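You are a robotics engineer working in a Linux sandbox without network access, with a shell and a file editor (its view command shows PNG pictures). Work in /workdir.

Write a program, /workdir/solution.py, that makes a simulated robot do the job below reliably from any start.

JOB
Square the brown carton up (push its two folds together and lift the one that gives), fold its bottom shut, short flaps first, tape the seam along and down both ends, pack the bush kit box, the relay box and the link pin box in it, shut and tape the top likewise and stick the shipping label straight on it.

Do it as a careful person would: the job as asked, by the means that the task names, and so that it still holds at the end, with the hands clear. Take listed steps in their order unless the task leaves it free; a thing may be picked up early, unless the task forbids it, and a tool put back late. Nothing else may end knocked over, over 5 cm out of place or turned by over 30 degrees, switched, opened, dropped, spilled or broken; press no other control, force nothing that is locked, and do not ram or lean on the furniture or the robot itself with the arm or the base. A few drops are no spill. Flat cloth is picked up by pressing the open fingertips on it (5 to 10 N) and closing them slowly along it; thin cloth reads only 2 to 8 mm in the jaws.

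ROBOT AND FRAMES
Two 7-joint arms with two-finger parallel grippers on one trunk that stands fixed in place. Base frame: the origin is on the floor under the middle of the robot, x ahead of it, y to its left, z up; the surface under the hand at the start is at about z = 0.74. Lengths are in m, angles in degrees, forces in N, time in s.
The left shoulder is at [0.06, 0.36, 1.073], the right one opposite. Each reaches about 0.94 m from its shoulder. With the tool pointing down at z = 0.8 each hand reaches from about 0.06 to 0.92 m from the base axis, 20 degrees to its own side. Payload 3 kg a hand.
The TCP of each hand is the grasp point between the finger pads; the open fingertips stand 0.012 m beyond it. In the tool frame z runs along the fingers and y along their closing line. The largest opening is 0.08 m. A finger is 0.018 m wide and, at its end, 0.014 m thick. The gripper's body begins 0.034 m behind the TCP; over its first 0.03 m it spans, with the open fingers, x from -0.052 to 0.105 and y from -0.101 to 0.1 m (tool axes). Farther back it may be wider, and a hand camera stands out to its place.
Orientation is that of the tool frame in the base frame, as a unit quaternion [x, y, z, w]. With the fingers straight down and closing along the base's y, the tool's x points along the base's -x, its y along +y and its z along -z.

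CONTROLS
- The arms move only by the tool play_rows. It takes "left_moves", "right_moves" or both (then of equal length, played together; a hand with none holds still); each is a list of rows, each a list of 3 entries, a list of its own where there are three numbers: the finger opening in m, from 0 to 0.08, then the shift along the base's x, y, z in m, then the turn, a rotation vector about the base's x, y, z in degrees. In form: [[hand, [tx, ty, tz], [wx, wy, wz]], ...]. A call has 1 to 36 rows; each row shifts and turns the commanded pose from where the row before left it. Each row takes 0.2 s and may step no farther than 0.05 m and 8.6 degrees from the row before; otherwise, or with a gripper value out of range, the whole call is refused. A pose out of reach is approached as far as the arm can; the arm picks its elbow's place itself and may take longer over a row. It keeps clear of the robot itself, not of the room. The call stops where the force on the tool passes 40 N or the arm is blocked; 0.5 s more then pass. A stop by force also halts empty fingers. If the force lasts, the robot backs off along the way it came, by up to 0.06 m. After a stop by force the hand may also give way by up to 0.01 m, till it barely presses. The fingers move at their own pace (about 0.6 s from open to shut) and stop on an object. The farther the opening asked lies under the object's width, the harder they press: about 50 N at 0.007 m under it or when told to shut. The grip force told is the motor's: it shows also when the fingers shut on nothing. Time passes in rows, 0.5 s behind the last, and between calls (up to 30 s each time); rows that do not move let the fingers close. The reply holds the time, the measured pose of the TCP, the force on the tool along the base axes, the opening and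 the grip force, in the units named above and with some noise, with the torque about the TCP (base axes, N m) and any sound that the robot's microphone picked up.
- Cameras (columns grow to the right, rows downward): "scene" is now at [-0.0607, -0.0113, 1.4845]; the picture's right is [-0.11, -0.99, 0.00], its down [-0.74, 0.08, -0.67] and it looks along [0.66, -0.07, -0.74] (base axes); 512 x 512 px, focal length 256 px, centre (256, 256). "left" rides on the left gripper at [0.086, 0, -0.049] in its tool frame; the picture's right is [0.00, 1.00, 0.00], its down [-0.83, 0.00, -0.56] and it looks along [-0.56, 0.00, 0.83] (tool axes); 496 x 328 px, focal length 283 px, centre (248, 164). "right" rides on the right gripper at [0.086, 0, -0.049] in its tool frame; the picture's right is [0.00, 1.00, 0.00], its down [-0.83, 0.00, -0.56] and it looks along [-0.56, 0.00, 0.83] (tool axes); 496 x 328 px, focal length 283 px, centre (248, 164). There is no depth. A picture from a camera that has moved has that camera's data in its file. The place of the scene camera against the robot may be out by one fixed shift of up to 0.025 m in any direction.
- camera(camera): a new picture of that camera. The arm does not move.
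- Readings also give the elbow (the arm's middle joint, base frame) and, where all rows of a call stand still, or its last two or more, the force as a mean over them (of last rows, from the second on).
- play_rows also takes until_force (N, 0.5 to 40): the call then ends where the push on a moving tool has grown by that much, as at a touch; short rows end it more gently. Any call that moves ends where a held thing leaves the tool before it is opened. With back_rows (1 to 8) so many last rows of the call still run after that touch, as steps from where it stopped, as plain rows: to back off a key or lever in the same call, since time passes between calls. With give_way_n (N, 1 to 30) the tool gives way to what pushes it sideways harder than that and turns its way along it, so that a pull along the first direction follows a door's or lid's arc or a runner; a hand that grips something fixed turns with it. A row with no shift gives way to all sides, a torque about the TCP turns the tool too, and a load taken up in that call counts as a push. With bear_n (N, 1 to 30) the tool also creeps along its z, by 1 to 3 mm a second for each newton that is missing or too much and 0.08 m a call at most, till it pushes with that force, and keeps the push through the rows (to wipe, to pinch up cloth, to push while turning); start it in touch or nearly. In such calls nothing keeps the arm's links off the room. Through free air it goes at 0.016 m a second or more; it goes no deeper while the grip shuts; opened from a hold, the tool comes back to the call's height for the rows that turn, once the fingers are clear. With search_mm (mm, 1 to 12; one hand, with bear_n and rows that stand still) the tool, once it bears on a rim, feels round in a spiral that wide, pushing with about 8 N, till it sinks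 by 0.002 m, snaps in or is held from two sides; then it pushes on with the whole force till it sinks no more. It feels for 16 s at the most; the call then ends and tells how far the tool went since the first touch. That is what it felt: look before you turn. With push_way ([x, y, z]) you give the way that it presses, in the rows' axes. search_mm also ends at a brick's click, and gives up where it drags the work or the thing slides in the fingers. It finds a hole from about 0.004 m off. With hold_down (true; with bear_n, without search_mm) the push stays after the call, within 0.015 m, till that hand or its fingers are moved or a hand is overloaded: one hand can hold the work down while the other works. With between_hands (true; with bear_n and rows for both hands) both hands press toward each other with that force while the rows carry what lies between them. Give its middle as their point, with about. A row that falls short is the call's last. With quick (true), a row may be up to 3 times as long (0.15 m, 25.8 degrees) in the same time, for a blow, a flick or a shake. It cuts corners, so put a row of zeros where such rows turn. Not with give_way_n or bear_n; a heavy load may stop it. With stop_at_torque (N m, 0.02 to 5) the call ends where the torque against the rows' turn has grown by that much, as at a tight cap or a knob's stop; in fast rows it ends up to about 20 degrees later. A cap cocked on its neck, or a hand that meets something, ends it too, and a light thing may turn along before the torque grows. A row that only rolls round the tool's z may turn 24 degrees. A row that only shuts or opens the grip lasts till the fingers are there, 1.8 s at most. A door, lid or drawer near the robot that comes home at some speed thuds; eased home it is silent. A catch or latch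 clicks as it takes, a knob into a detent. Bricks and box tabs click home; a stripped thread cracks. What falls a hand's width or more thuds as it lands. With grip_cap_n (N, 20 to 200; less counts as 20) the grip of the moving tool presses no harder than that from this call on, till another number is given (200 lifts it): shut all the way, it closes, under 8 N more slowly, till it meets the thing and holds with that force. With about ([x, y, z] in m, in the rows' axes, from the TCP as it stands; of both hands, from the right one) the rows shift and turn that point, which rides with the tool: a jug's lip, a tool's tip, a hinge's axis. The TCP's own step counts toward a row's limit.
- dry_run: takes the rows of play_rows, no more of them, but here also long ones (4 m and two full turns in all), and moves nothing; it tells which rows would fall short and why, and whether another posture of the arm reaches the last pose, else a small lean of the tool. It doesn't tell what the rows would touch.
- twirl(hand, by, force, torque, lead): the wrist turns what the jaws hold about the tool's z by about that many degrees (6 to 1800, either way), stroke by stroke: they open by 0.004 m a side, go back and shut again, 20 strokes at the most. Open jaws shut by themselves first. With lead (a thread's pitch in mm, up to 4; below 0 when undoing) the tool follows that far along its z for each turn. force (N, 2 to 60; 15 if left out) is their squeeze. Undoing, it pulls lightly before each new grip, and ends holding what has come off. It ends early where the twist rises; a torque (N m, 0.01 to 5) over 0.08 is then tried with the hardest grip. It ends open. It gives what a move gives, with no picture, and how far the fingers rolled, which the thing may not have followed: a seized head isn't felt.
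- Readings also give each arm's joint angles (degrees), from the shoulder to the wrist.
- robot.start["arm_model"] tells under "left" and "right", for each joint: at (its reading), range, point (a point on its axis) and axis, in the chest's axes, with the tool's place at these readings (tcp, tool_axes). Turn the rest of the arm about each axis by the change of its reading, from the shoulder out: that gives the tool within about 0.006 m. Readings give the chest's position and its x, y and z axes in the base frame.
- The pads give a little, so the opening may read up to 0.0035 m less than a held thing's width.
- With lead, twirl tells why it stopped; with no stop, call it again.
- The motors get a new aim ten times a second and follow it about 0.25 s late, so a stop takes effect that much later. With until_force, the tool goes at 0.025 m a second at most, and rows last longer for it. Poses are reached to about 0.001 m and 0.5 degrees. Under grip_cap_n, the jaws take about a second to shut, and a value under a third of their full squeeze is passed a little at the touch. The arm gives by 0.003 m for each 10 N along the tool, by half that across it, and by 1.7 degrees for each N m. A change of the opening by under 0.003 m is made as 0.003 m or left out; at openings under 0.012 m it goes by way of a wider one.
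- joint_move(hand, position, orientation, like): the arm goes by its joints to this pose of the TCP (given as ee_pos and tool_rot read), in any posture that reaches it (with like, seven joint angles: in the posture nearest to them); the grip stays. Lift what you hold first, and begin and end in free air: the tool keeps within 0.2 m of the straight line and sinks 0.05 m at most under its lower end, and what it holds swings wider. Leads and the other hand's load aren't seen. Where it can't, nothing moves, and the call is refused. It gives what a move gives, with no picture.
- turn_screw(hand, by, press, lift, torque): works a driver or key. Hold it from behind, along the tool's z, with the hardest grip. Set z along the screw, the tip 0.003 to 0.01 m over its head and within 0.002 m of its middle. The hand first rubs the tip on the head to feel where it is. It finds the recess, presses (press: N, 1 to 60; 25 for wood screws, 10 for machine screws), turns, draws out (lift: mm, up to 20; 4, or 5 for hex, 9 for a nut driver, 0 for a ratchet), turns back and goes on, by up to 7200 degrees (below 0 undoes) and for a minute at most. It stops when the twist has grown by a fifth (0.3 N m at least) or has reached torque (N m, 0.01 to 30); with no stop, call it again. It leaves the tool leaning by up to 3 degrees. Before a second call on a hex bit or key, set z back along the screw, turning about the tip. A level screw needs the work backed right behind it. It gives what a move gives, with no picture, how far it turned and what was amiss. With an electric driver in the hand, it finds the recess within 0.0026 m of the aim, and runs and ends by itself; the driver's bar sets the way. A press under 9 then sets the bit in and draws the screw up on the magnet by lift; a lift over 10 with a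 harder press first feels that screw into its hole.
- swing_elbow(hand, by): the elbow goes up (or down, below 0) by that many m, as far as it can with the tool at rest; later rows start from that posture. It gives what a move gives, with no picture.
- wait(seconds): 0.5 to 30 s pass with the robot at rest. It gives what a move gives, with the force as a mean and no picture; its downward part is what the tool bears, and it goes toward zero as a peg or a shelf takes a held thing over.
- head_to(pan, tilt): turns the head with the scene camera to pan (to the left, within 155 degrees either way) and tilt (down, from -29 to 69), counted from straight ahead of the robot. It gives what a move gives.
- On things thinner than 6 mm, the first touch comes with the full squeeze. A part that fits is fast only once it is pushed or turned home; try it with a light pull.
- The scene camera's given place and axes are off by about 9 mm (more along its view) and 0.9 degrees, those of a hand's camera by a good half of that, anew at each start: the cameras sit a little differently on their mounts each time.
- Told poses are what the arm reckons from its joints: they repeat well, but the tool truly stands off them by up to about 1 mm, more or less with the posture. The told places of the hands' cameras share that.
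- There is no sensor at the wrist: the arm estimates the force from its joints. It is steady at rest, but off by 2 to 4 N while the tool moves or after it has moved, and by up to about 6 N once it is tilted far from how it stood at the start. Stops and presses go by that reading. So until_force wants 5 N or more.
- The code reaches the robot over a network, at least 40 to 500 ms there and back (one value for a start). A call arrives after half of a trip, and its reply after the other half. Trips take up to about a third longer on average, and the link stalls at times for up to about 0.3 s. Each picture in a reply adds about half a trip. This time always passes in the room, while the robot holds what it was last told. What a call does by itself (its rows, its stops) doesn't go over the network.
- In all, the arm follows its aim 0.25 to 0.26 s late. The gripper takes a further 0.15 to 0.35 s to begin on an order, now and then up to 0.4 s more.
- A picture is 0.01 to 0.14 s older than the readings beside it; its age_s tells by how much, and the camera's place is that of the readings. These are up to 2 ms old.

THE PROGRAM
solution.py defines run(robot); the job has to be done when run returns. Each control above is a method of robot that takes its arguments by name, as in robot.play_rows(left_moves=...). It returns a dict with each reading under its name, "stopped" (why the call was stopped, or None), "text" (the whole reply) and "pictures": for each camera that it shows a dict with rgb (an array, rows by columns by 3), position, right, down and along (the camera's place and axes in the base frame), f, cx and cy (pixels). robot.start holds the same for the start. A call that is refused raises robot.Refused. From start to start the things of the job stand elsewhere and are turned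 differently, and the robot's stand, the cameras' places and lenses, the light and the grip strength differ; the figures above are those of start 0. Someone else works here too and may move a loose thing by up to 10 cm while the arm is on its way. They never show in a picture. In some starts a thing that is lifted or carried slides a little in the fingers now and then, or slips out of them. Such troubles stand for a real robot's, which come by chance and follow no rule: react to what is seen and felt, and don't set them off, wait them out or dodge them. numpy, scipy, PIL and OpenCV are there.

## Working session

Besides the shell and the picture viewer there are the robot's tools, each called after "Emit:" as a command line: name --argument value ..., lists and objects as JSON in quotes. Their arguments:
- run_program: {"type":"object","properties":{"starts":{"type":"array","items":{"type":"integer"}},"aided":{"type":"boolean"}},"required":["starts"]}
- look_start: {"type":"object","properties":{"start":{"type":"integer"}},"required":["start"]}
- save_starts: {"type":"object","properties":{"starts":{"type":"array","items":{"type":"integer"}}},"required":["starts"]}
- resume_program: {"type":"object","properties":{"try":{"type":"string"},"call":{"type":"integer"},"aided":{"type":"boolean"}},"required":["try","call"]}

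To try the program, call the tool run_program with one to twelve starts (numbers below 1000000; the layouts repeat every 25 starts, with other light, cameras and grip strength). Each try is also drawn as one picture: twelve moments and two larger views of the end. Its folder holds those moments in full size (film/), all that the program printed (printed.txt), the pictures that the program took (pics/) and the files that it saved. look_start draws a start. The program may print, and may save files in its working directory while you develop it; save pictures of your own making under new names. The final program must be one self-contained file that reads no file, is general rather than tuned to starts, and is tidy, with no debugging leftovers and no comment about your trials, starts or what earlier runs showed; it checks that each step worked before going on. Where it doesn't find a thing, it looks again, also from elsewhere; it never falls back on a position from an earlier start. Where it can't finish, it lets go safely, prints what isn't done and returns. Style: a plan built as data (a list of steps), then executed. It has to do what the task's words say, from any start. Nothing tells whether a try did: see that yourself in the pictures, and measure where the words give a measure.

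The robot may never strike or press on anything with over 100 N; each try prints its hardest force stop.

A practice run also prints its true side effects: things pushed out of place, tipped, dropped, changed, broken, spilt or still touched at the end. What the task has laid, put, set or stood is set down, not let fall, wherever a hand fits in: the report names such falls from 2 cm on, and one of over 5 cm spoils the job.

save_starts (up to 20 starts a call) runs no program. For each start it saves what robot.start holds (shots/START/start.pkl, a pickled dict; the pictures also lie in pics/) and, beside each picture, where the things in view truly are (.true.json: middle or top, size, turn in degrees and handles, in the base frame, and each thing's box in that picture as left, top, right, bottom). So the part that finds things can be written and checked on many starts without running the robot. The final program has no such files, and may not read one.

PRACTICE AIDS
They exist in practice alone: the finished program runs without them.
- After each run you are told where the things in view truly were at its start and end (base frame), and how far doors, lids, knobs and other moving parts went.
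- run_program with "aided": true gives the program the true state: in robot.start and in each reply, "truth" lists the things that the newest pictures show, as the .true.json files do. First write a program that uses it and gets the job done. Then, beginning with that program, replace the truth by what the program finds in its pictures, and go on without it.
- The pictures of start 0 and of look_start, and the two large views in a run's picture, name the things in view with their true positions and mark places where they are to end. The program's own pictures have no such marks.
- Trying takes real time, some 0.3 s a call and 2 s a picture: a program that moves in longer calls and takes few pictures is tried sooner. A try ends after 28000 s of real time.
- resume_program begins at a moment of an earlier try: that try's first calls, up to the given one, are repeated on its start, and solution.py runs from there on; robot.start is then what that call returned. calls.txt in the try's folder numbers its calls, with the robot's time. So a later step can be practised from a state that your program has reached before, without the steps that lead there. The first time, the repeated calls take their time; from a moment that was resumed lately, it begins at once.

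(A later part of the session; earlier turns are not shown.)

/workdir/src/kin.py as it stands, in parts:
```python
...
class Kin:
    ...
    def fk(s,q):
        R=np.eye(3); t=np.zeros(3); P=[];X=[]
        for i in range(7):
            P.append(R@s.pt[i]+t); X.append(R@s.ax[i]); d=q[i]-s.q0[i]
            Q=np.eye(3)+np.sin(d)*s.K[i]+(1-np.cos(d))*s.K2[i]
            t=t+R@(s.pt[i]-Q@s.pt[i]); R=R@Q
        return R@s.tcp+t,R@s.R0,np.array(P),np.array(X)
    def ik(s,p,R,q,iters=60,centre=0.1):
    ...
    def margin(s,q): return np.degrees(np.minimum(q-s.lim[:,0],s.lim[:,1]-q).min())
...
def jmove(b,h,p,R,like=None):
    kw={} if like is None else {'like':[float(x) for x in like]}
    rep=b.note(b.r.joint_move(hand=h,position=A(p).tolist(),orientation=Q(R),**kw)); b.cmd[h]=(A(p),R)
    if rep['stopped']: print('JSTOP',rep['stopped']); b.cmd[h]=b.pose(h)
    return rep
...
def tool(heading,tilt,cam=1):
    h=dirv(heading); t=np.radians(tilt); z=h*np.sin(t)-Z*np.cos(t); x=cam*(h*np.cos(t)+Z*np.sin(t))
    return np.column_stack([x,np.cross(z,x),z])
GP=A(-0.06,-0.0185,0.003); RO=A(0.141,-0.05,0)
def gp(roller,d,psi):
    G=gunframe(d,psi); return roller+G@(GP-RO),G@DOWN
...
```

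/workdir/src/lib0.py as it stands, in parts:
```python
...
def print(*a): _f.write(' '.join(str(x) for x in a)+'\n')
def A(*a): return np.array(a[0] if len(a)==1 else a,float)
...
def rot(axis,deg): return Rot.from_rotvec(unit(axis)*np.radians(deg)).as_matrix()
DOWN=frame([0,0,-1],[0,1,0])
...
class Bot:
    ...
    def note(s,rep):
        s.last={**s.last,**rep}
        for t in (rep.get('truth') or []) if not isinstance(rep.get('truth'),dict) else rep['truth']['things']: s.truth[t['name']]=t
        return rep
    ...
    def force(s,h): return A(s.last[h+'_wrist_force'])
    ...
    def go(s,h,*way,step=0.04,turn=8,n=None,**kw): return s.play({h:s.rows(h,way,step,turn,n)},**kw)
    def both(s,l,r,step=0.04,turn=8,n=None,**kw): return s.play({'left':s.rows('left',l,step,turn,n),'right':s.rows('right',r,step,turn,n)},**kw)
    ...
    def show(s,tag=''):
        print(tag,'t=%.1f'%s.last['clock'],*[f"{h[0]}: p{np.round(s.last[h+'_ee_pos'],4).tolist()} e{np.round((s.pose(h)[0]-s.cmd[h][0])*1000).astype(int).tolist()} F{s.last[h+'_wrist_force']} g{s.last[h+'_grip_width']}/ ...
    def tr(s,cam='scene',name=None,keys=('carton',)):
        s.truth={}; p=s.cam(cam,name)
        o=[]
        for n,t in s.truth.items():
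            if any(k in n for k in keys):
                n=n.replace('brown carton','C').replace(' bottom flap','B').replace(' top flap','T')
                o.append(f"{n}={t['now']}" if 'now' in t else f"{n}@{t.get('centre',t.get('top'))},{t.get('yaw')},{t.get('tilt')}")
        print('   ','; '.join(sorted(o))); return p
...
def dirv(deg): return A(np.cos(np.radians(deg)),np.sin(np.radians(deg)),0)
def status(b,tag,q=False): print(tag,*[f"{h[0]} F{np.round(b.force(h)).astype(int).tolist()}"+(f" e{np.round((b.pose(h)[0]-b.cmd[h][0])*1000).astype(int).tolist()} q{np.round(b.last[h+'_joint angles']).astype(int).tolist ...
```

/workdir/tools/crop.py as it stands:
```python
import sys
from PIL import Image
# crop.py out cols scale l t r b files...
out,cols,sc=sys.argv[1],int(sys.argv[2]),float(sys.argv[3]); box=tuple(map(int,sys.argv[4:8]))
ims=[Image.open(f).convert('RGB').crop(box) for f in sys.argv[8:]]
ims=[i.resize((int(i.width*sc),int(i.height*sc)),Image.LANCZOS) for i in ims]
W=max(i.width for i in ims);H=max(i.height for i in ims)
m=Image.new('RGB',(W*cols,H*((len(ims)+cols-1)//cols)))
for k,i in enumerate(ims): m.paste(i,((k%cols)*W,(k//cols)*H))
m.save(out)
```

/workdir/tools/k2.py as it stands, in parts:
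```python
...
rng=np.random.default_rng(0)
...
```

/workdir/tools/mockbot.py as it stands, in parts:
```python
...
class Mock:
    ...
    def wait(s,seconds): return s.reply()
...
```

View /workdir/view/a.png

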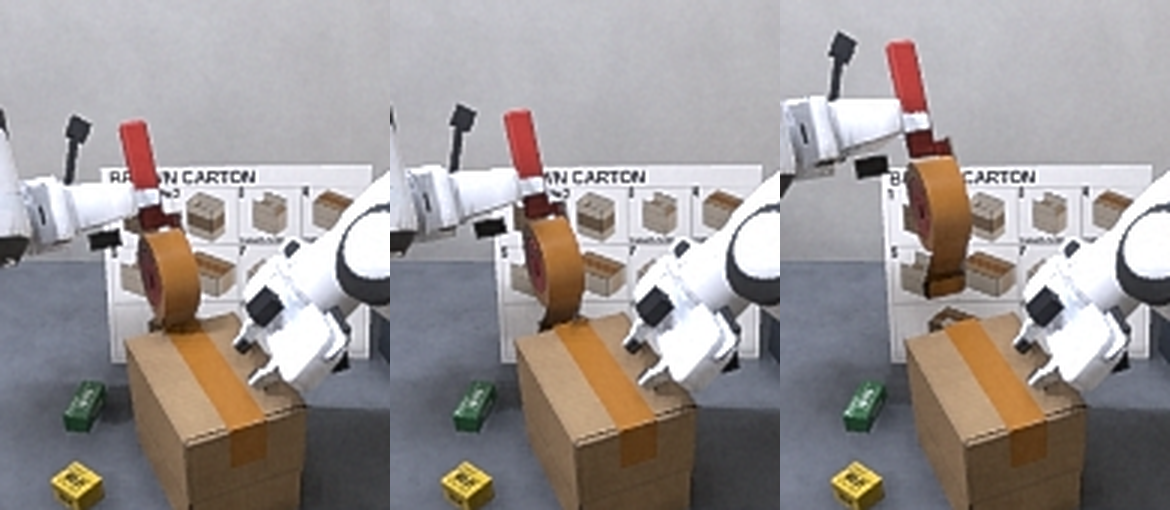

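```bash
cd /workdir; cat tools/mockbot.py tools/mock.py tools/k2.py; grep -n "GP" src/ex2[0-2].py | head
```

```text
"""Kinematic stand-in for the robot: follows rows with its own IK and reports reach, joint margins and arm distance."""
import numpy as np, pickle
from scipy.spatial.transform import Rotation as Rot
ns={}; exec("import numpy as np\nfrom scipy.spatial.transform import Rotation as Rot\ndef A(*a): return np.array(a[0] if len(a)==1 else a,float)\ndef unit(v): v=A(v); return v/np.linalg.norm(v)\n"+open('/workdir/src/kin.py').read().split('def Q(R)')[0],ns)
Kin=ns['Kin']; H=('left','right')
def segd(a,b,c,d):
    t=np.linspace(0,1,9)[:,None]; P=a+(b-a)*t; v=d-c; u=np.clip((P-c)@v/max(v@v,1e-9),0,1)[:,None]
    return np.linalg.norm(P-c-u*v,axis=1).min()
class Refused(Exception): pass
class Mock:
    Refused=Refused
    def __init__(s,start=0,q=None,verbose=True,gain=0.005):
        s.st=pickle.load(open(f'/workdir/shots/{start}/start.pkl','rb')); s.K={h:Kin(s.st,h) for h in H}
        s.q={h:np.radians(q[h]) if q and h in q else s.K[h].q0.copy() for h in H}; s.g={h:0.08 for h in H}
        s.cmd={h:s.K[h].fk(s.q[h])[:2] for h in H}; s.t=0; s.n=0; s.verbose=verbose; s.gain=gain; s.log=[]
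        s.start={**s.st,**s.reply()}
    def caps(s,h):
        p,R,P,X=s.K[h].fk(s.q[h]); z=R[:,2]; f=P[6]
        return [(P[1],P[3],.065,'upper'),(P[3],P[4],.06,'fore'),(P[4],f-z*0.107,.055,'wrist'),(f-z*0.107,f,.048,'flange'),(p-z*0.07-R[:,1]*0.075,p-z*0.07+R[:,1]*0.075,.035,'hand'),(p-z*0.07,p-z*0.07+R[:,0]*0.09,.02,'cam'),(p,p-z*0.04,.015,'finger')]
    def gap(s): return min((segd(a[0],a[1],b[0],b[1])-a[2]-b[2]-(0.087 if not {'finger','cam'}&{a[3],b[3]} else 0.02),a[3]+'/'+b[3]) for a in s.caps('left') for b in s.caps('right'))
    def low(s,h): return min((min(a[0][2],a[1][2])-a[2],a[3]) for a in s.caps(h)[:4])
    def reply(s):
        o={'clock':s.t,'stopped':None,'text':'','pictures':{}}
        for h in H:
            p,R,P,X=s.K[h].fk(s.q[h])
            o.update({h+'_ee_pos':p.tolist(),h+'_tool_rot':Rot.from_matrix(R).as_quat().tolist(),h+'_wrist_force':[0,0,0],h+'_ft_torque':[0,0,0],h+'_grip_width':s.g[h],h+'_grasp_force':0,h+'_joint angles':np.degrees(s.q[h]).round(1).tolist(),h+'_elbow':P[3].tolist()})
        return o
    def note(s,hs,m,e,gap,low):
        s.n+=1; bad=max(e.values())>3e-3 or gap[0]<0.0 or min(m.values())<6
        s.log.append((dict(m),dict(e),gap,bad))
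        if s.verbose or bad and s.verbose is not None: print('%3d'%s.n,*['%s m%2d e%d z%.2f %s'%(h[0],m[h],e[h]*1000,low[h],str(np.degrees(s.q[h]).round().astype(int).tolist()).replace(' ','')) for h in hs],'gap %.3f %s'%gap if gap[0]<0.03 else '','<<<' if bad else '')
    def play_rows(s,left_moves=None,right_moves=None,**kw):
        rows={h:r for h,r in zip(H,(left_moves,right_moves)) if r}; m={h:99 for h in rows}; e={h:0 for h in rows}; gap=(9,''); low={h:9 for h in rows}
        for i in range(len(next(iter(rows.values())))):
            for h,r in rows.items():
                g,t,w=r[i]; assert np.linalg.norm(t)<=0.0501 and np.linalg.norm(w)<=24 and 0<=g<=0.08,r[i]
                p,R=s.cmd[h]; s.cmd[h]=(p+t,Rot.from_rotvec(w,degrees=True).as_matrix()@R); s.g[h]=g
                s.q[h],er=s.K[h].ik(*s.cmd[h],s.q[h],iters=10,centre=s.gain); m[h]=min(m[h],s.K[h].margin(s.q[h])); e[h]=max(e[h],er); low[h]=min(low[h],s.low(h)[0])
            gap=min(gap,s.gap()); s.t+=0.2
        s.t+=0.6; s.note(rows,m,e,gap,low); return s.reply()
    def joint_move(s,hand,position,orientation,like=None):
        K=s.K[hand]; s.cmd[hand]=(np.array(position),Rot.from_quat(orientation).as_matrix())
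        s.q[hand],e=K.ik(*s.cmd[hand],np.radians(like) if like is not None else s.q[hand],iters=100,centre=0.0); s.t+=4
        s.note([hand],{hand:K.margin(s.q[hand])},{hand:e},s.gap(),{hand:s.low(hand)[0]}); return s.reply()
    def camera(s,camera): return {**s.reply(),'pictures':{camera:{'rgb':np.zeros((8,8,3),np.uint8)}}}
    def wait(s,seconds): return s.reply()
    def head_to(s,pan,tilt): return s.reply()
import sys,os; sys.path.insert(0,'/workdir/tools'); from mockbot import *
os.makedirs('/tmp/mock',exist_ok=True); src=open('/workdir/solution.py').read(); os.chdir('/tmp/mock'); g={}; exec(src,g)
q=eval(sys.argv[1]) if len(sys.argv)>1 else None
g['run'](Mock(q=q and dict(zip(H,q))))
import pickle
exec(open('src/lib0.py').read().replace("open('log.txt','w',buffering=1)","__import__('sys').stdout")); exec(open('src/kin.py').read())
st=pickle.load(open('shots/0/start.pkl','rb')); K={h:Kin(st,h) for h in('left','right')}
rng=np.random.default_rng(0)
def best(h,p,R,n=12):
    res=[]
    for t in range(n):
        q=K[h].q0+rng.normal(0,0.6,7)*(t>0); q[6]=rng.uniform(-3.5,2); q,e=K[h].ik(p,R,np.clip(q,K[h].lim[:,0],K[h].lim[:,1]),100)
        if e<2e-3 and K[h].fk(q)[2][3][2]>1.0: res.append((K[h].margin(q),q))
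    res.sort(key=lambda r:-r[0])
    return (round(res[0][0]),np.degrees(res[0][1]).round().astype(int).tolist()) if res else None
if __name__=='__main__':
    C=A(0.699,0.067,0.92); d=dirv(25)
    for s in (0.04,0.07):
      for hd,t in((60,45),(60,30),(45,30),(80,45),(80,60),(60,60)):
        R=tool(hd,t); print(s,hd,t,best('right',C+d*s-R[:,2]*0.012,R))
```

```bash
cd /workdir; cat > src/ex27.py <<'E'
def run(robot):
    b=Bot(robot)
    C=A(0.699,0.065,0.9185); d=dirv(25); n=dirv(115); KB=('back bottom','front bottom','tape','inside')
    b.grip['left']=0.0; b.grip['right']=0.06
    b.go('right',(b.cmd['right'][0]+Z*0.05,None),(A(0.62,-0.3,1.08),tool(60,20,-1),0.07))
    Gz=rot(Z,-4); pg=A(0.818,0.395,0.769)+Gz@GP; Rg=Gz@DOWN
    p,R=gp(C+Z*0.10,d,0); b.go('left',(p+n*0.05,R)); b.go('left',(pg+Z*0.25,Rg)); status(b,'over',1)
    b.go('left',(pg+Z*0.02,Rg)); b.go('left',(pg-Z*0.004,Rg),step=0.004,until_force=6); b.show('down')
    b.go('left',(None,None,0.07)); b.go('left',(pg+Z*0.2,None)); b.tr(keys=('gun',))
    c0=C-Z*0.075
    def side(s,c,phi,tilt,press,yaw=0):
        Y=rot(Z,yaw); Qm=Y@rot(n,phi); m=-n*s; t=np.radians(tilt)
        z=m*np.cos(t)-Z*np.sin(t); x=m*np.sin(t)+Z*np.cos(t); R=np.column_stack([x,np.cross(z,x),z])
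        tip=-m*(0.0785-press); p=tip-z*0.012-x*0.009*np.clip(tilt/8,-1,1)
        return c+Qm@p,Qm@R,0.07
    def to(tag,c,phi,tilt,press,look=False,**kw):
        b.both([side(1,c,phi,tilt,press)],[side(-1,c,phi,tilt,press)],**{'step':0.02,'turn':6,**kw}); print(tag,'Fn %.1f %.1f Fz %.1f %.1f'%(b.force('left')@n,b.force('right')@n,b.force('left')[2],b.force('right')[2]),np.round(b.last['left_joint angles']).astype(int).tolist(),np.round(b.last['right_joint angles']).astype(int).tolist())
        if look: b.tr(name=tag,keys=('inside','carton@'))
    p,R,_=side(1,c0+Z*0.12,0,35,-0.04); jmove(b,'left',p,R,[0,30,10,100,90,50,60])
    p,R,_=side(-1,c0+Z*0.12,0,35,-0.04); jmove(b,'right',p,R,[-20,60,60,80,-60,70,-180])
    to('pre',c0,0,35,-0.015); to('sq',c0,0,35,0.004,True,step=0.005)
    c1=c0+Z*0.07; to('lift',c1,0,35,0.004)
    for phi,tilt in((-45,35),(-90,25),(-135,-15),(-180,-45)): to('r%d'%-phi,c1,phi,tilt,0.004,True)
    c2=A(c0[0],c0[1],0.74+0.0755); to('dn',c2+Z*0.004,-180,-45,0.004);to('dn',c2,-180,-45,0.004,True); to('rel',c2,-180,-45,-0.02,True,step=0.005); to('up',c2+Z*0.15,-180,-45,-0.08,True)
E
cat src/lib0.py src/kin.py src/ex27.py > solution.py; python3 tools/mock.py "[[0,49,6,60,95,61,96],[-26,76,74,83,-31,54,-71]]"
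```

```text
  1 r m24 e0 z0.98 [-87,38,98,123,-28,52,-36]  
  2 l m31 e0 z1.01 [0,-2,13,121,112,58,54]  
  3 l m54 e0 z1.01 [1,29,-4,85,2,66,-7]  
  4 l m51 e0 z0.84 [1,47,-3,90,3,43,-7]  
  5 l m48 e0 z0.82 [1,50,-3,89,3,41,-7]  
  6 l m48 e0 z0.82 [1,50,-3,89,3,41,-7]  
  7 l m52 e0 z0.85 [1,31,-3,89,2,60,-7]  
  8 l m48 e0 z0.97 [1,13,9,126,87,41,53]  
  9 r m 0 e233 z1.00 [-21,99,121,64,-68,90,-209]  <<<
 10 l m48 e0 z0.85 [3,31,10,118,98,38,38] r m 0 e273 z0.98 [-25,99,106,68,-63,76,-209]  <<<
 11 l m56 e0 z0.85 [4,32,11,116,98,36,39] r m 0 e271 z0.98 [-24,99,105,69,-63,75,-209]  <<<
 12 l m54 e0 z0.87 [4,23,11,119,92,37,48] r m 0 e259 z0.98 [-22,99,111,68,-64,81,-209]  <<<
 13 l m19 e0 z0.91 [11,21,6,123,144,34,-31] r m 0 e338 z0.97 [-38,99,98,94,-72,40,-209]  <<<
 14 l m12 e0 z0.86 [13,27,-1,130,150,69,-78] r m 0 e514 z0.97 [-37,99,100,104,-75,21,-209]  <<<
 15 l m18 e0 z0.86 [16,31,-12,117,104,76,-101] r m 0 e803 z0.97 [-33,99,107,110,-68,35,-209]  <<<
 16 l m55 e0 z0.89 [32,23,-17,119,85,38,-119] r m 0 e992 z0.93 [-20,90,87,62,-45,76,-80]  <<<
 17 l m55 e0 z0.84 [30,35,-15,114,97,38,-131] r m 3 e0 z0.84 [-18,96,82,59,-45,71,-85]  <<<
 18 l m59 e0 z0.84 [29,35,-14,114,97,38,-131] r m 3 e0 z0.84 [-18,96,81,59,-45,71,-86]  <<<
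 19 l m56 e0 z0.84 [28,33,-15,117,97,40,-133] r m 3 e0 z0.84 [-18,95,80,57,-42,73,-88]  <<<
 20 l m44 e0 z0.86 [29,10,-22,129,76,41,-117] r m 5 e0 z0.86 [-20,83,83,51,-35,86,-87]  <<<
```

```bash
cd /workdir; cat >> tools/k2.py <<'E'
def track(h,path,n=25,minel=0.95,gain=0.005,top=3):
    res=[]
    for t in range(n):
        q=K[h].q0+rng.normal(0,0.7,7)*(t>0); q[6]=rng.uniform(-3.5,2); q,e=K[h].ik(*path[0][:2],np.clip(q,K[h].lim[:,0],K[h].lim[:,1]),80,centre=0.03)
        if e>2e-3: continue
        q0=q.copy(); m=K[h].margin(q); el=9
        for a,b_ in zip(path,path[1:]):
            rv=Rot.from_matrix(b_[1]@a[1].T).as_rotvec(); k=int(max(np.linalg.norm(rv)/0.2,np.linalg.norm(b_[0]-a[0])/0.05))+1
            for i in range(1,k+1):
                q,e=K[h].ik(a[0]+(b_[0]-a[0])*i/k,Rot.from_rotvec(rv*i/k).as_matrix()@a[1],q,10,centre=gain); m=min(m,K[h].margin(q)-e*2000*(e>2e-3)); el=min(el,K[h].fk(q)[2][3][2])
        if el>minel: res.append((round(m),np.degrees(q0).round().astype(int).tolist(),np.degrees(q).round().astype(int).tolist(),round(el,2)))
    res.sort(key=lambda r:-r[0]); return res[:top]
E
cat > /tmp/t.py <<'E'
__name__='x'; exec(open('tools/k2.py').read())
n=dirv(117); c0=A(0.70,0.04,0.844); c1=c0+Z*0.07
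def side(s,c,phi,tilt,press=0,yaw=0):
    Y=rot(Z,yaw); Qm=Y@rot(n,phi); m=-n*s; t=np.radians(tilt)
    z=m*np.cos(t)-Z*np.sin(t); x=m*np.sin(t)+Z*np.cos(t); R=np.column_stack([x,np.cross(z,x),z])
    tip=-m*(0.0785-press); p=tip-z*0.012-x*0.009*np.clip(tilt/8,-1,1)
    return c+Qm@p,Qm@R,0.07
for t0 in (35,45):
  for s,h in((-1,'right'),):
    path=[side(s,c0+Z*.1,0,t0,-0.04),side(s,c0,0,t0),side(s,c1,0,t0),side(s,c1,0,35,0,-27)]+[side(s,c1,ph,t,0,-27) for ph,t in((-45,35),(-90,25),(-135,-15),(-180,-45))]+[side(s,c0-Z*0.03,-180,-45,0,-27)]
    print(t0,h,*track(h,path),sep='\n')
E
python3 /tmp/t.py
```

```text
Traceback (most recent call last):
  File "/tmp/t.py", line 11, in <module>
    print(t0,h,*track(h,path),sep='\n')
    ~~~~~^^^^^^^^^^^^^^^^^^^^^^^^^^^^^^
TypeError: print() got an unexpected keyword argument 'sep'
```

```bash
cd /workdir; sed -i "s/,sep='\\\\n')/)/" /tmp/t.py; tail -2 /tmp/t.py; python3 /tmp/t.py
```

```text
    path=[side(s,c0+Z*.1,0,t0,-0.04),side(s,c0,0,t0),side(s,c1,0,t0),side(s,c1,0,35,0,-27)]+[side(s,c1,ph,t,0,-27) for ph,t in((-45,35),(-90,25),(-135,-15),(-180,-45))]+[side(s,c0-Z*0.03,-180,-45,0,-27)]
    print(t0,h,*track(h,path))
35 right (32, [7, 62, 5, 49, 47, 91, 64], [18, 46, 1, 93, 66, 46, -122], np.float64(1.12)) (32, [8, 62, 2, 49, 50, 91, 64], [22, 46, -4, 93, 69, 48, -123], np.float64(1.12)) (32, [9, 62, 1, 48, 50, 92, 64], [23, 46, -5, 93, 70, 49, -123], np.float64(1.12))
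45 right (37, [9, 57, 4, 54, 40, 85, 66], [16, 46, 4, 94, 64, 45, -121], np.float64(1.15)) (37, [10, 57, 3, 54, 41, 85, 65], [17, 46, 2, 93, 65, 46, -122], np.float64(1.15)) (37, [14, 57, -5, 54, 47, 87, 64], [26, 46, -9, 93, 73, 51, -124], np.float64(1.15))
```

```bash
cd /workdir; python3 - <<'E'
s=open('src/ex27.py').read()
s=s.replace("[-20,60,60,80,-60,70,-180]","[8,60,3,52,45,88,64]")
s=s.replace("for phi,tilt in((-45,35),(-90,25),(-135,-15),(-180,-45)): to('r%d'%-phi,c1,phi,tilt,0.004,True)","for phi,tilt in((-45,35),(-90,25),(-135,-15),(-180,-45)): to('r%d'%-phi,c1,phi,tilt,0.004,True)")
open('src/ex27.py','w').write(s)
E
cat src/lib0.py src/kin.py src/ex27.py > solution.py; python3 tools/mock.py "[[0,49,6,60,95,61,96],[-26,76,74,83,-31,54,-71]]" | tail -13
```

```text
  8 l m48 e0 z0.97 [1,13,9,126,87,41,53]  
  9 r m41 e0 z0.97 [8,58,5,54,49,87,66]  
 10 l m48 e0 z0.85 [3,31,10,118,98,38,38] r m31 e0 z0.85 [11,67,6,53,49,80,60]  
 11 l m56 e0 z0.85 [4,32,11,116,98,36,39] r m32 e0 z0.85 [12,66,6,56,50,78,60]  
 12 l m54 e0 z0.87 [4,23,11,119,92,37,48] r m35 e0 z0.87 [12,58,6,59,50,80,63]  
 13 l m19 e0 z0.91 [11,21,6,123,144,34,-31] r m43 e0 z0.91 [4,47,17,86,72,54,6]  
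 14 l m12 e0 z0.86 [13,27,-1,130,150,69,-78] r m41 e0 z0.86 [-6,58,26,81,81,68,-46]  
 15 l m18 e0 z0.86 [16,31,-12,117,104,76,-101] r m12 e25 z0.86 [-2,86,47,32,25,100,-63]  <<<
 16 l m55 e0 z0.89 [32,23,-17,119,85,38,-119] r m12 e22 z0.89 [-14,69,56,65,-7,68,-94]  <<<
 17 l m55 e0 z0.84 [30,35,-15,114,97,38,-131] r m21 e0 z0.84 [-11,77,53,61,-8,63,-98]  
 18 l m59 e0 z0.84 [29,35,-14,114,97,38,-131] r m21 e0 z0.84 [-11,78,53,61,-8,63,-99]  
 19 l m56 e0 z0.84 [28,33,-15,117,97,40,-133] r m21 e0 z0.84 [-11,78,52,58,-8,66,-100]  
 20 l m44 e0 z0.86 [29,10,-22,129,76,41,-117] r m22 e0 z0.86 [-15,68,55,53,-5,81,-97]  
```

```bash
cd /workdir; python3 - <<'E'
s=open('src/ex27.py').read()
s=s.replace("def to(tag,c,phi,tilt,press,look=False,**kw):\n        b.both([side(1,c,phi,tilt,press)],[side(-1,c,phi,tilt,press)]","def to(tag,c,phi,tilt,press,look=False,yaw=-25,**kw):\n        b.both([side(1,c,phi,tilt,press,yaw)],[side(-1,c,phi,tilt,press,yaw)]")
s=s.replace("to('pre',c0,0,35,-0.015); to('sq',c0,0,35,0.004,True,step=0.005)","to('pre',c0,0,35,-0.015,yaw=0); to('sq',c0,0,35,0.004,True,step=0.005,yaw=0)")
s=s.replace("c1=c0+Z*0.07; to('lift',c1,0,35,0.004)","to('lift',c0+Z*0.03,0,35,0.004,yaw=0); c1=A(0.70,0.03,0.915); to('yaw',(c0+c1)/2+Z*0.015,0,35,0.004,yaw=-12);to('yaw',c1,0,35,0.004)")
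s=s.replace("for phi,tilt in((-45,35),(-90,25),(-135,-15),(-180,-45)): to('r%d'%-phi,c1,phi,tilt,0.004,True)","for phi,tilt in((-22,35),(-45,35),(-67,30),(-90,20),(-112,5),(-135,-15),(-157,-32),(-180,-45)): to('r%d'%-phi,c1,phi,tilt,0.004,phi%45==0)")
s=s.replace("c2=A(c0[0],c0[1],","c2=A(c1[0],c1[1],")
open('src/ex27.py','w').write(s)
E
cat src/lib0.py src/kin.py src/ex27.py > solution.py; python3 tools/mock.py "[[0,49,6,60,95,61,96],[-26,76,74,83,-31,54,-71]]" | tail -16
```

```text
 11 l m56 e0 z0.85 [4,32,11,116,98,36,39] r m32 e0 z0.85 [12,66,6,56,50,78,60]  
 12 l m56 e0 z0.87 [4,28,11,118,96,36,42] r m34 e0 z0.87 [12,62,6,58,50,79,61]  
 13 l m58 e0 z0.89 [4,30,9,111,79,45,50] r m42 e0 z0.89 [10,48,6,81,58,65,59]  
 14 l m63 e0 z0.91 [4,35,7,101,66,57,55] r m55 e0 z0.91 [10,36,7,98,68,53,58]  
 15 l m65 e0 z0.92 [2,31,12,108,80,45,26] r m63 e0 z0.92 [8,33,12,104,83,41,28]  
 16 l m62 e0 z0.91 [-1,30,16,112,102,41,-11] r m57 e0 z0.91 [6,33,16,108,106,37,-12]  
 17 l m51 e0 z0.89 [-4,33,16,113,113,53,-42] r m45 e0 z0.89 [3,35,16,109,118,50,-43]  
 18 l m51 e0 z0.86 [-7,39,15,109,107,69,-62] r m46 e0 z0.86 [0,41,14,106,113,66,-63]  
 19 l m53 e0 z0.85 [-6,46,12,98,92,80,-76] r m52 e0 z0.85 [1,46,11,96,97,77,-76]  
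 20 l m52 e0 z0.86 [-2,47,8,89,73,83,-89] r m51 e0 z0.86 [5,48,6,87,78,81,-88]  
 21 l m52 e0 z0.89 [4,42,4,90,61,74,-102] r m51 e0 z0.89 [12,43,1,87,66,72,-100]  
 22 l m59 e0 z0.92 [11,32,2,101,58,53,-117] r m57 e0 z0.92 [19,35,-2,97,62,51,-114]  
 23 l m56 e0 z0.84 [10,43,4,98,62,48,-125] r m53 e0 z0.84 [18,45,0,94,66,47,-122]  
 24 l m55 e0 z0.84 [10,43,4,98,62,48,-125] r m53 e0 z0.84 [18,46,0,94,66,47,-122]  
 25 l m55 e0 z0.84 [8,43,3,99,62,49,-127] r m53 e0 z0.84 [16,45,0,95,66,48,-124]  
 26 l m58 e0 z0.86 [5,26,-1,103,54,61,-118] r m56 e0 z0.86 [14,27,-5,102,58,59,-115]  
```

Emit:
resume_program --try "039_start0" --call 153 --aided true

```text
start 0: the program ran to its end; ended at 264 s after 35 calls; force stops 2, the hardest at 49 N; side effects: none; picture: runs/040_start0/film.png
truly, at the start (base frame, m): bush kit box middle [0.807, -0.333, 0.758], turned 5.0 degrees; brown carton inside top [0.671, 0.071, 0.818], turned -97.0 degrees; relay box middle [0.65, 0.245, 0.758], turned -128.0 degrees; link pin box middle [0.824, 0.265, 0.755], turned -10.0 degrees; shipping label middle [0.933, -0.275, 0.815], turned -71.0 degrees; brown carton back bottom flap middle [0.609, -0.072, 0.751], turned to 0.0 degrees (shut 90.0, open 0.0); brown carton back wall middle [0.697, -0.083, 0.751], turned to 178.0 degrees (shut 90.0, open 0.0); brown carton left bottom flap middle [0.635, 0.111, 0.748], turned to 0.0 degrees (shut 90.0, open 0.0); brown carton back top flap middle [0.785, -0.094, 0.751], turned to 0.0 degrees (shut 90.0, open 0.0); brown carton front bottom flap middle [0.627, 0.076, 0.742], turned to 0.0 degrees (shut 90.0, open 0.0); brown carton left wall middle [0.719, 0.101, 0.748], turned to 2.0 degrees (shut 90.0, open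 0.0); brown carton left top flap middle [0.804, 0.09, 0.748], turned to 0.0 degrees (shut 90.0, open 0.0); brown carton front top flap middle [0.803, 0.055, 0.742], turned to 0.0 degrees (shut 90.0, open 0.0); label feeder middle [0.958, -0.266, 0.777], turned -71.0 degrees; red tape gun middle [0.818, 0.395, 0.769], turned -4.0 degrees
truly, at the end (base frame, m): bush kit box middle [0.807, -0.333, 0.758], turned 5.0 degrees; brown carton inside top [0.765, 0.031, 0.911], turned -180.0 degrees; relay box middle [0.65, 0.245, 0.758], turned -128.0 degrees; link pin box middle [0.824, 0.265, 0.755], turned -10.0 degrees; brown carton back wall middle [0.768, -0.046, 0.866], turned to 89.1 degrees (shut 90.0, open 0.0); brown carton front bottom flap middle [0.765, 0.069, 0.917], turned to 89.9 degrees (shut 90.0, open 0.0); brown carton back bottom flap middle [0.768, -0.008, 0.917], turned to 90.0 degrees (shut 90.0, open 0.0); brown carton right wall middle [0.655, 0.031, 0.866], turned to 90.9 degrees (shut 90.0, open 0.0); brown carton back top flap middle [0.768, -0.046, 0.778], turned to 0.6 degrees (shut 90.0, open 0.0); brown carton right top flap middle [0.655, 0.031, 0.782], turned to 0.0 degrees (shut 90.0, open 0.0); red tape gun middle [0.819, 0.393, 0.769], turned -4.0 degrees; label feeder middle [0.958, -0.266, 0.777], turned -71.0 degrees; carton leaflet middle [1.053, 0.04, 0.873], turned -87.0 degrees
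truly, parts that move: brown carton back bottom flap turns from 90 (shut) to 0 (open) degrees: 0 at the start, 0 to 90.1 on the way, 90 at the end; brown carton back wall turns from 90 (shut) to 0 (open) degrees: 178 at the start, 89.1 to 178 on the way, 89.1 at the end; brown carton left bottom flap turns from 90 (shut) to 0 (open) degrees: 0 at the start, 0 to 0 on the way, 0 at the end; brown carton back top flap turns from 90 (shut) to 0 (open) degrees: 0 at the start, 0 to 0.6 on the way, 0.6 at the end; brown carton front bottom flap turns from 90 (shut) to 0 (open) degrees: 0 at the start, 0 to 90 on the way, 89.9 at the end; brown carton left wall turns from 90 (shut) to 0 (open) degrees: 2 at the start, 2 to 2 on the way, 2 at the end; brown carton left top flap turns from 90 (shut) to 0 (open) degrees: 0 at the start, 0 to 0 on the way, 0 at the end; brown carton front top flap turns from 90 (shut) to 0 (open) degrees: 0 at the start, 0 to 1 on the way, 0.8 at the end
```

```bash
cd /workdir; tools/M 40 | cut -c1-200; python3 tools/crop.py view/a.png 4 1.6 150 110 350 320 runs/040_start0/{sq,r45,r90,r135,r180,dn,rel,up}.png
```

```text
/workdir/runs/040_start0/
over l F[-1, -1, -5] e[-1, -1, 0] q[1, 29, -3, 85, 2, 67, -7]; r F[0, 1, -3] e[0, 0, -7] q[-86, 40, 97, 124, -32, 52, -34];
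STOP stopped in row 7 (left hand): the force on the tool changed by as much as was asked; the commanded pose now lies on the row's line
down t=222.4 l: p[0.7568, 0.3808, 0.7725] e[0, 0, 0] F[-1.2, -0.4, -2.2] g0.0221/49.3 r: p[0.62, -0.2997, 1.0727] e[0, 0, -7] F[-0.4, 1.1, -3.0] g0.0696/0.0
    red tape gun@[0.819, 0.393, 0.769],-4.0,0
pre Fn 0.8 1.9 Fz 0.3 -1.8 [11, 30, 0, 119, 100, 42, 39] [10, 67, 7, 53, 48, 80, 60]
sq Fn 8.8 -7.2 Fz -1.1 -2.3 [12, 32, 1, 116, 100, 40, 40] [11, 66, 7, 55, 48, 78, 60]
    C inside@[0.699, 0.065, 0.911],-155.0,None
lift Fn 8.9 -5.8 Fz -3.3 -3.0 [12, 28, 1, 118, 98, 40, 44] [11, 63, 7, 57, 48, 79, 62]
yaw Fn 8.5 -7.0 Fz -3.5 -0.9 [12, 30, 0, 111, 82, 49, 50] [9, 48, 8, 81, 57, 65, 59]
yaw Fn 8.1 -3.9 Fz -2.4 -2.1 [11, 34, -2, 100, 69, 60, 54] [8, 37, 9, 98, 67, 53, 58]
r22 Fn 6.1 -4.1 Fz -1.9 -3.3 [10, 31, 2, 108, 83, 49, 26] [6, 33, 14, 104, 81, 40, 28]
r45 Fn 7.4 -3.5 Fz -2.0 -3.7 [8, 29, 6, 112, 104, 45, -10] [5, 32, 16, 108, 106, 36, -12]
    C inside@[0.732, 0.03, 0.911],180.0,None
r67 Fn 7.2 -2.7 Fz 0.4 0.0 [5, 32, 6, 113, 115, 57, -40] [2, 35, 16, 110, 118, 49, -43]
r90 Fn 8.2 -4.2 Fz 0.9 1.5 [3, 38, 3, 109, 111, 74, -61] [0, 40, 14, 106, 112, 66, -63]
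    C inside@[0.75, 0.03, 0.911],180.0,None
r112 Fn 9.2 -4.6 Fz -3.4 -1.8 [3, 44, 1, 99, 97, 86, -76] [1, 46, 11, 97, 97, 77, -76]
r135 Fn 8.3 -4.9 Fz -2.4 -1.9 [6, 47, -3, 89, 80, 88, -90] [5, 48, 6, 88, 78, 80, -89]
    C inside@[0.761, 0.03, 0.913],-180.0,None
r157 Fn 6.9 -5.0 Fz -1.7 -2.3 [12, 42, -7, 90, 68, 78, -104] [11, 43, 2, 88, 65, 71, -100]
r180 Fn 5.3 -4.6 Fz 3.3 0.7 [21, 33, -11, 100, 64, 58, -119] [19, 34, -2, 98, 62, 51, -114]
    C inside@[0.765, 0.03, 0.911],180.0,None
STOP stopped in row 3 (left hand): the force on the tool passed its limit at 49 N (the readings are from after the stop); the commanded
dn Fn 0.9 -1.9 Fz 0.4 5.2 [20, 33, -10, 99, 65, 58, -120] [18, 35, -1, 97, 63, 52, -116]
STOP stopped in row 3 (right hand): the force on the tool passed its limit at 44 N (the readings are from after the stop); the commande
dn Fn 1.5 -1.4 Fz 4.0 2.5 [19, 34, -10, 99, 65, 58, -120] [17, 35, 0, 96, 63, 52, -116]
    C inside@[0.765, 0.032, 0.911],-180.0,None
rel Fn 0.3 2.2 Fz -1.0 -2.7 [18, 44, -9, 98, 70, 55, -129] [15, 45, 2, 96, 65, 47, -124]
    C inside@[0.765, 0.031, 0.911],-180.0,None
up Fn 1.3 1.7 Fz -4.0 -2.1 [15, 27, -13, 103, 59, 64, -120] [13, 27, -4, 102, 58, 58, -115]
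    C inside@[0.765, 0.031, 0.911],-180.0,None
188 263.8 s camera
```

View /workdir/view/a.png

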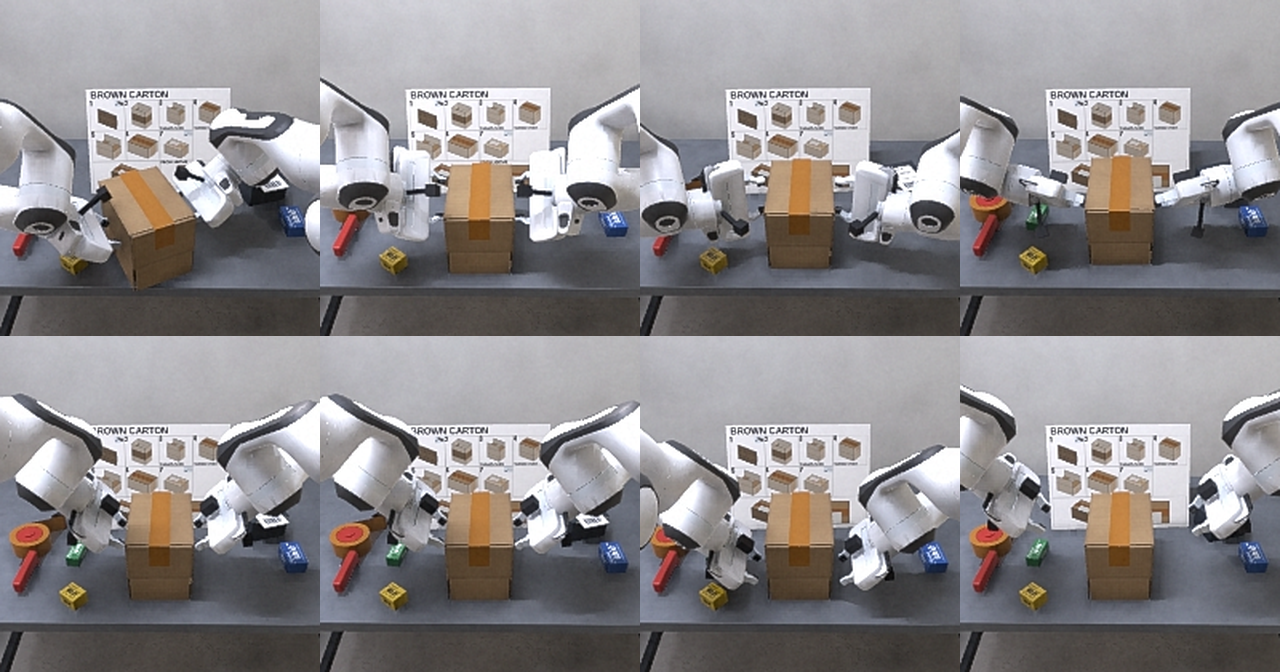

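```bash
cd /workdir; sed -n 154,170p runs/040_start0/calls.txt; cat > src/ex28.py <<'E'
def run(robot):
    b=Bot(robot)
    C=A(0.699,0.065,0.9185); d=dirv(25); n=dirv(115)
    c0=C-Z*0.075
    def side(s,c,phi,tilt,press,yaw=0):
        Y=rot(Z,yaw); Qm=Y@rot(n,phi); m=-n*s; t=np.radians(tilt)
        z=m*np.cos(t)-Z*np.sin(t); x=m*np.sin(t)+Z*np.cos(t); R=np.column_stack([x,np.cross(z,x),z])
        tip=-m*(0.0785-press); p=tip-z*0.012-x*0.009*np.clip(tilt/8,-1,1)
        return c+Qm@p,Qm@R,0.07
    def to(tag,c,phi,tilt,press,look=False,yaw=0,**kw):
        b.both([side(1,c,phi,tilt,press,yaw)],[side(-1,c,phi,tilt,press,yaw)],**{'step':0.02,'turn':6,**kw}); print(tag,'Fn %.1f %.1f Fz %.1f %.1f'%(b.force('left')@n,b.force('right')@n,b.force('left')[2],b.force('right')[2]),b.last['left_ft_torque'],b.last['right_ft_torque'])
        if look: b.tr(name=tag,keys=('inside','carton@','right wall'))
    to('sq',c0,0,35,0.004,True,step=0.005)
    for h in (0.01,0.03): to('l%d'%(h*1000),c0+Z*h,0,35,0.004,True)
    b.note(robot.wait(seconds=3)); b.tr(keys=('inside','right wall'))
    to('l50',c0+Z*0.05,0,35,0.008,True)
    b.note(robot.wait(seconds=3)); b.tr(keys=('inside','right wall'))
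    to('y',c0+Z*0.05,0,35,0.008,True,yaw=-10)
E
cat src/lib0.py src/kin.py src/ex28.py > solution.py
```

```text
154 210.7 s play_rows
155 213.5 s play_rows
156 218.2 s play_rows
157 220.2 s play_rows
158 222.4 s play_rows
159 224.0 s play_rows
160 225.6 s play_rows
161 225.7 s camera
162 228.8 s joint_move
163 232.2 s joint_move
164 234.3 s play_rows
165 235.7 s play_rows
166 235.8 s camera
167 237.0 s play_rows
168 238.2 s play_rows
169 239.5 s play_rows
170 241.0 s play_rows
```

Emit:
resume_program --try "040_start0" --call 164 --aided true

```text
start 0: the program ran to its end; ended at 249 s after 14 calls; force stops 0; side effects: parcel is still touched; parcel back is still touched; picture: runs/041_start0/film.png
truly, at the start (base frame, m): bush kit box middle [0.807, -0.333, 0.758], turned 5.0 degrees; brown carton inside top [0.671, 0.071, 0.818], turned -97.0 degrees; relay box middle [0.65, 0.245, 0.758], turned -128.0 degrees; link pin box middle [0.824, 0.265, 0.755], turned -10.0 degrees; shipping label middle [0.933, -0.275, 0.815], turned -71.0 degrees; brown carton back bottom flap middle [0.609, -0.072, 0.751], turned to 0.0 degrees (shut 90.0, open 0.0); brown carton back wall middle [0.697, -0.083, 0.751], turned to 178.0 degrees (shut 90.0, open 0.0); brown carton left bottom flap middle [0.635, 0.111, 0.748], turned to 0.0 degrees (shut 90.0, open 0.0); brown carton back top flap middle [0.785, -0.094, 0.751], turned to 0.0 degrees (shut 90.0, open 0.0); brown carton front bottom flap middle [0.627, 0.076, 0.742], turned to 0.0 degrees (shut 90.0, open 0.0); brown carton left wall middle [0.719, 0.101, 0.748], turned to 2.0 degrees (shut 90.0, open 0.0); brown carton left top flap middle [0.804, 0.09, 0.748], turned to 0.0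 degrees (shut 90.0, open 0.0); brown carton front top flap middle [0.803, 0.055, 0.742], turned to 0.0 degrees (shut 90.0, open 0.0); label feeder middle [0.958, -0.266, 0.777], turned -71.0 degrees; red tape gun middle [0.818, 0.395, 0.769], turned -4.0 degrees
truly, at the end (base frame, m): brown carton middle [0.676, 0.138, 0.866], turned -165.0 degrees; bush kit box middle [0.807, -0.333, 0.758], turned 5.0 degrees; brown carton inside top [0.695, 0.063, 0.911], turned -165.0 degrees; relay box middle [0.65, 0.245, 0.758], turned -128.0 degrees; shipping label middle [0.933, -0.275, 0.815], turned -71.0 degrees; brown carton back wall middle [0.717, -0.01, 0.866], turned to 89.1 degrees (shut 90.0, open 0.0); brown carton back bottom flap middle [0.708, 0.027, 0.917], turned to 90.0 degrees (shut 90.0, open 0.0); brown carton front bottom flap middle [0.685, 0.101, 0.917], turned to 90.0 degrees (shut 90.0, open 0.0); brown carton front top flap middle [0.676, 0.137, 0.778], turned to 0.9 degrees (shut 90.0, open 0.0); brown carton back top flap middle [0.717, -0.01, 0.778], turned to 0.9 degrees (shut 90.0, open 0.0); brown carton right bottom flap middle [0.625, 0.046, 0.913], turned to 89.7 degrees (shut 90.0, open 0.0); brown carton right wall middle [0.588, 0.035, 0.866], turned to 90.9 degrees (shut 90.0, open 0.0); brown carton right top flap middle [0.588, 0.035, 0.782], turned to 0.0 degrees (shut 90.0, open 0.0); red tape gun middle [0.819, 0.393, 0.769], turned -4.0 degrees; carton leaflet middle [1.053, 0.04, 0.873], turned -87.0 degrees; label feeder middle [0.958, -0.266, 0.777], turned -71.0 degrees
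truly, parts that move: brown carton back bottom flap turns from 90 (shut) to 0 (open) degrees: 0 at the start, 0 to 90.1 on the way, 90 at the end; brown carton back wall turns from 90 (shut) to 0 (open) degrees: 178 at the start, 89.1 to 178 on the way, 89.1 at the end; brown carton left bottom flap turns from 90 (shut) to 0 (open) degrees: 0 at the start, 0 to 0 on the way, 0 at the end; brown carton back top flap turns from 90 (shut) to 0 (open) degrees: 0 at the start, 0 to 0.9 on the way, 0.9 at the end; brown carton front bottom flap turns from 90 (shut) to 0 (open) degrees: 0 at the start, 0 to 90 on the way, 90 at the end; brown carton left wall turns from 90 (shut) to 0 (open) degrees: 2 at the start, 2 to 2 on the way, 2 at the end; brown carton left top flap turns from 90 (shut) to 0 (open) degrees: 0 at the start, 0 to 0 on the way, 0 at the end; brown carton front top flap turns from 90 (shut) to 0 (open) degrees: 0 at the start, 0 to 0.9 on the way, 0.9 at the end
```

```bash
cd /workdir; tools/M 40 | cut -c1-200
```

```text
/workdir/runs/041_start0/
sq Fn 8.7 -7.7 Fz -1.2 -1.3 [-0.24, -0.02, 0.14] [-0.08, -0.2, -0.18]
    C inside@[0.699, 0.065, 0.911],-155.0,None; C right wall=90.9
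l10 Fn 7.8 -7.0 Fz -3.1 -2.5 [-0.29, 0.01, -0.01] [0.06, -0.03, 0.19]
    C inside@[0.699, 0.065, 0.911],-155.0,None; C right wall=90.9
l30 Fn 8.3 -8.1 Fz -3.6 -0.6 [-0.46, -0.13, 0.07] [-0.07, 0.01, -0.05]
    C inside@[0.699, 0.065, 0.911],-155.0,None; C right wall=90.9
    C inside@[0.699, 0.065, 0.911],-155.0,None; C right wall=90.9
l50 Fn 16.5 -13.3 Fz -3.2 -2.2 [-0.54, -0.08, 0.06] [0.11, -0.18, -0.2]
    C inside@[0.7, 0.064, 0.911],-155.0,None; C right wall=90.9
    C inside@[0.7, 0.064, 0.911],-155.0,None; C right wall=90.9
y Fn 13.2 -10.6 Fz -1.9 -2.9 [-0.33, -0.11, 0.04] [0.05, -0.06, 0.2]
    C inside@[0.695, 0.063, 0.911],-165.0,None; C right wall=90.9
178 248.6 s camera
```

```bash
cd /workdir; cut -c1-330 runs/019_start0/log.txt | tail -22 | cut -c1-260; python3 - <<'E'
import json
j=json.load(open('shots/0/pics/000_scene.true.json')); print(type(j), j.keys() if isinstance(j,dict) else '')
E
python3 tools/crop.py view/a.png 3 2 150 110 350 320 runs/019_start0/{r45,r90,d}.png
```

```text
carry l F[-2, 17, -1] e[0, 9, -1] q[-40, 53, 54, 107, 71, 53, -51]; r F[-1, -15, -5] e[0, -9, 0] q[-31, 69, 59, 86, 44, 59, -32];
carry l F[-10, 19, -1] e[-2, 9, -1] q[-48, 49, 64, 122, 96, 42, -73]; r F[8, -18, -5] e[4, -11, -1] q[-19, 77, 55, 60, 34, 80, -23];
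    C left wall=135.0
carry l F[-12, 19, 2] e[-3, 8, -1] q[-43, 58, 55, 118, 93, 44, -79]; r F[7, -17, -4] e[3, -11, 0] q[-15, 86, 52, 51, 32, 83, -26];
carry l F[-2, 1, -3] e[-2, 0, -1] q[-44, 57, 56, 121, 93, 44, -79]; r F[-3, 1, -1] e[-3, 1, 2] q[-12, 89, 52, 44, 32, 87, -24];
    C left wall=127.6
carry l F[-1, 1, -2] e[-2, 0, -2] q[-48, 56, 56, 124, 92, 45, -79]; r F[-4, -1, 0] e[-4, 0, 2] q[-6, 95, 54, 26, 30, 94, -20];
    C left wall=110.3
FAR right row 1 (row 1: the arm is stretched; short by 0.011 m and 0.0 degrees)
carry l F[-1, 1, -2] e[0, 0, 0] q[-49, 55, 56, 125, 92, 46, -79]; r F[-4, -1, -1] e[0, 0, 0] q[-6, 95, 54, 26, 29, 94, -20];
    C left wall=106.3
FAR right row 1 (row 1: joint 2 at its end (1 is at the shoulder); short by 0.012 m and 0.0 degrees)
carry l F[1, 0, -3] e[0, 0, 0] q[-51, 54, 56, 127, 91, 46, -80]; r F[-2, -1, 1] e[0, 0, 0] q[-8, 95, 56, 29, 27, 93, -20];
    C left wall=100.2
    C back wall=81.3; C backB=-0.0; C backT=0.1; C frontB=0.1; C frontT=0.1; C inside@[0.693, 0.033, 0.911],-86.0,None; C left wall=98.7; C leftB=0.0; C leftT=0.0; C rightB=0.0; C@[0.617, 0.028, 0.866],-86.0,90; carton leaflet@[1.053, 0.04, 0.873],-87.0,0
look l F[-2, 2, -3] e[0, 1, 1] q[-75, 32, 83, 122, 68, 66, -124]; r F[-3, 1, -1] e[0, 0, 0] q[-62, 13, 61, 122, 80, 85, 53];
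<class 'dict'> dict_keys(['time_s', 'things'])Traceback (most recent call last):
  File "/workdir/tools/crop.py", line 5, in <module>
    ims=[Image.open(f).convert('RGB').crop(box) for f in sys.argv[8:]]
         ~~~~~~~~~~^^^
    fp = builtins.open(filename, "rb")
FileNotFoundError: [Errno 2] No such file or directory: 'runs/019_start0/r45.png'
```

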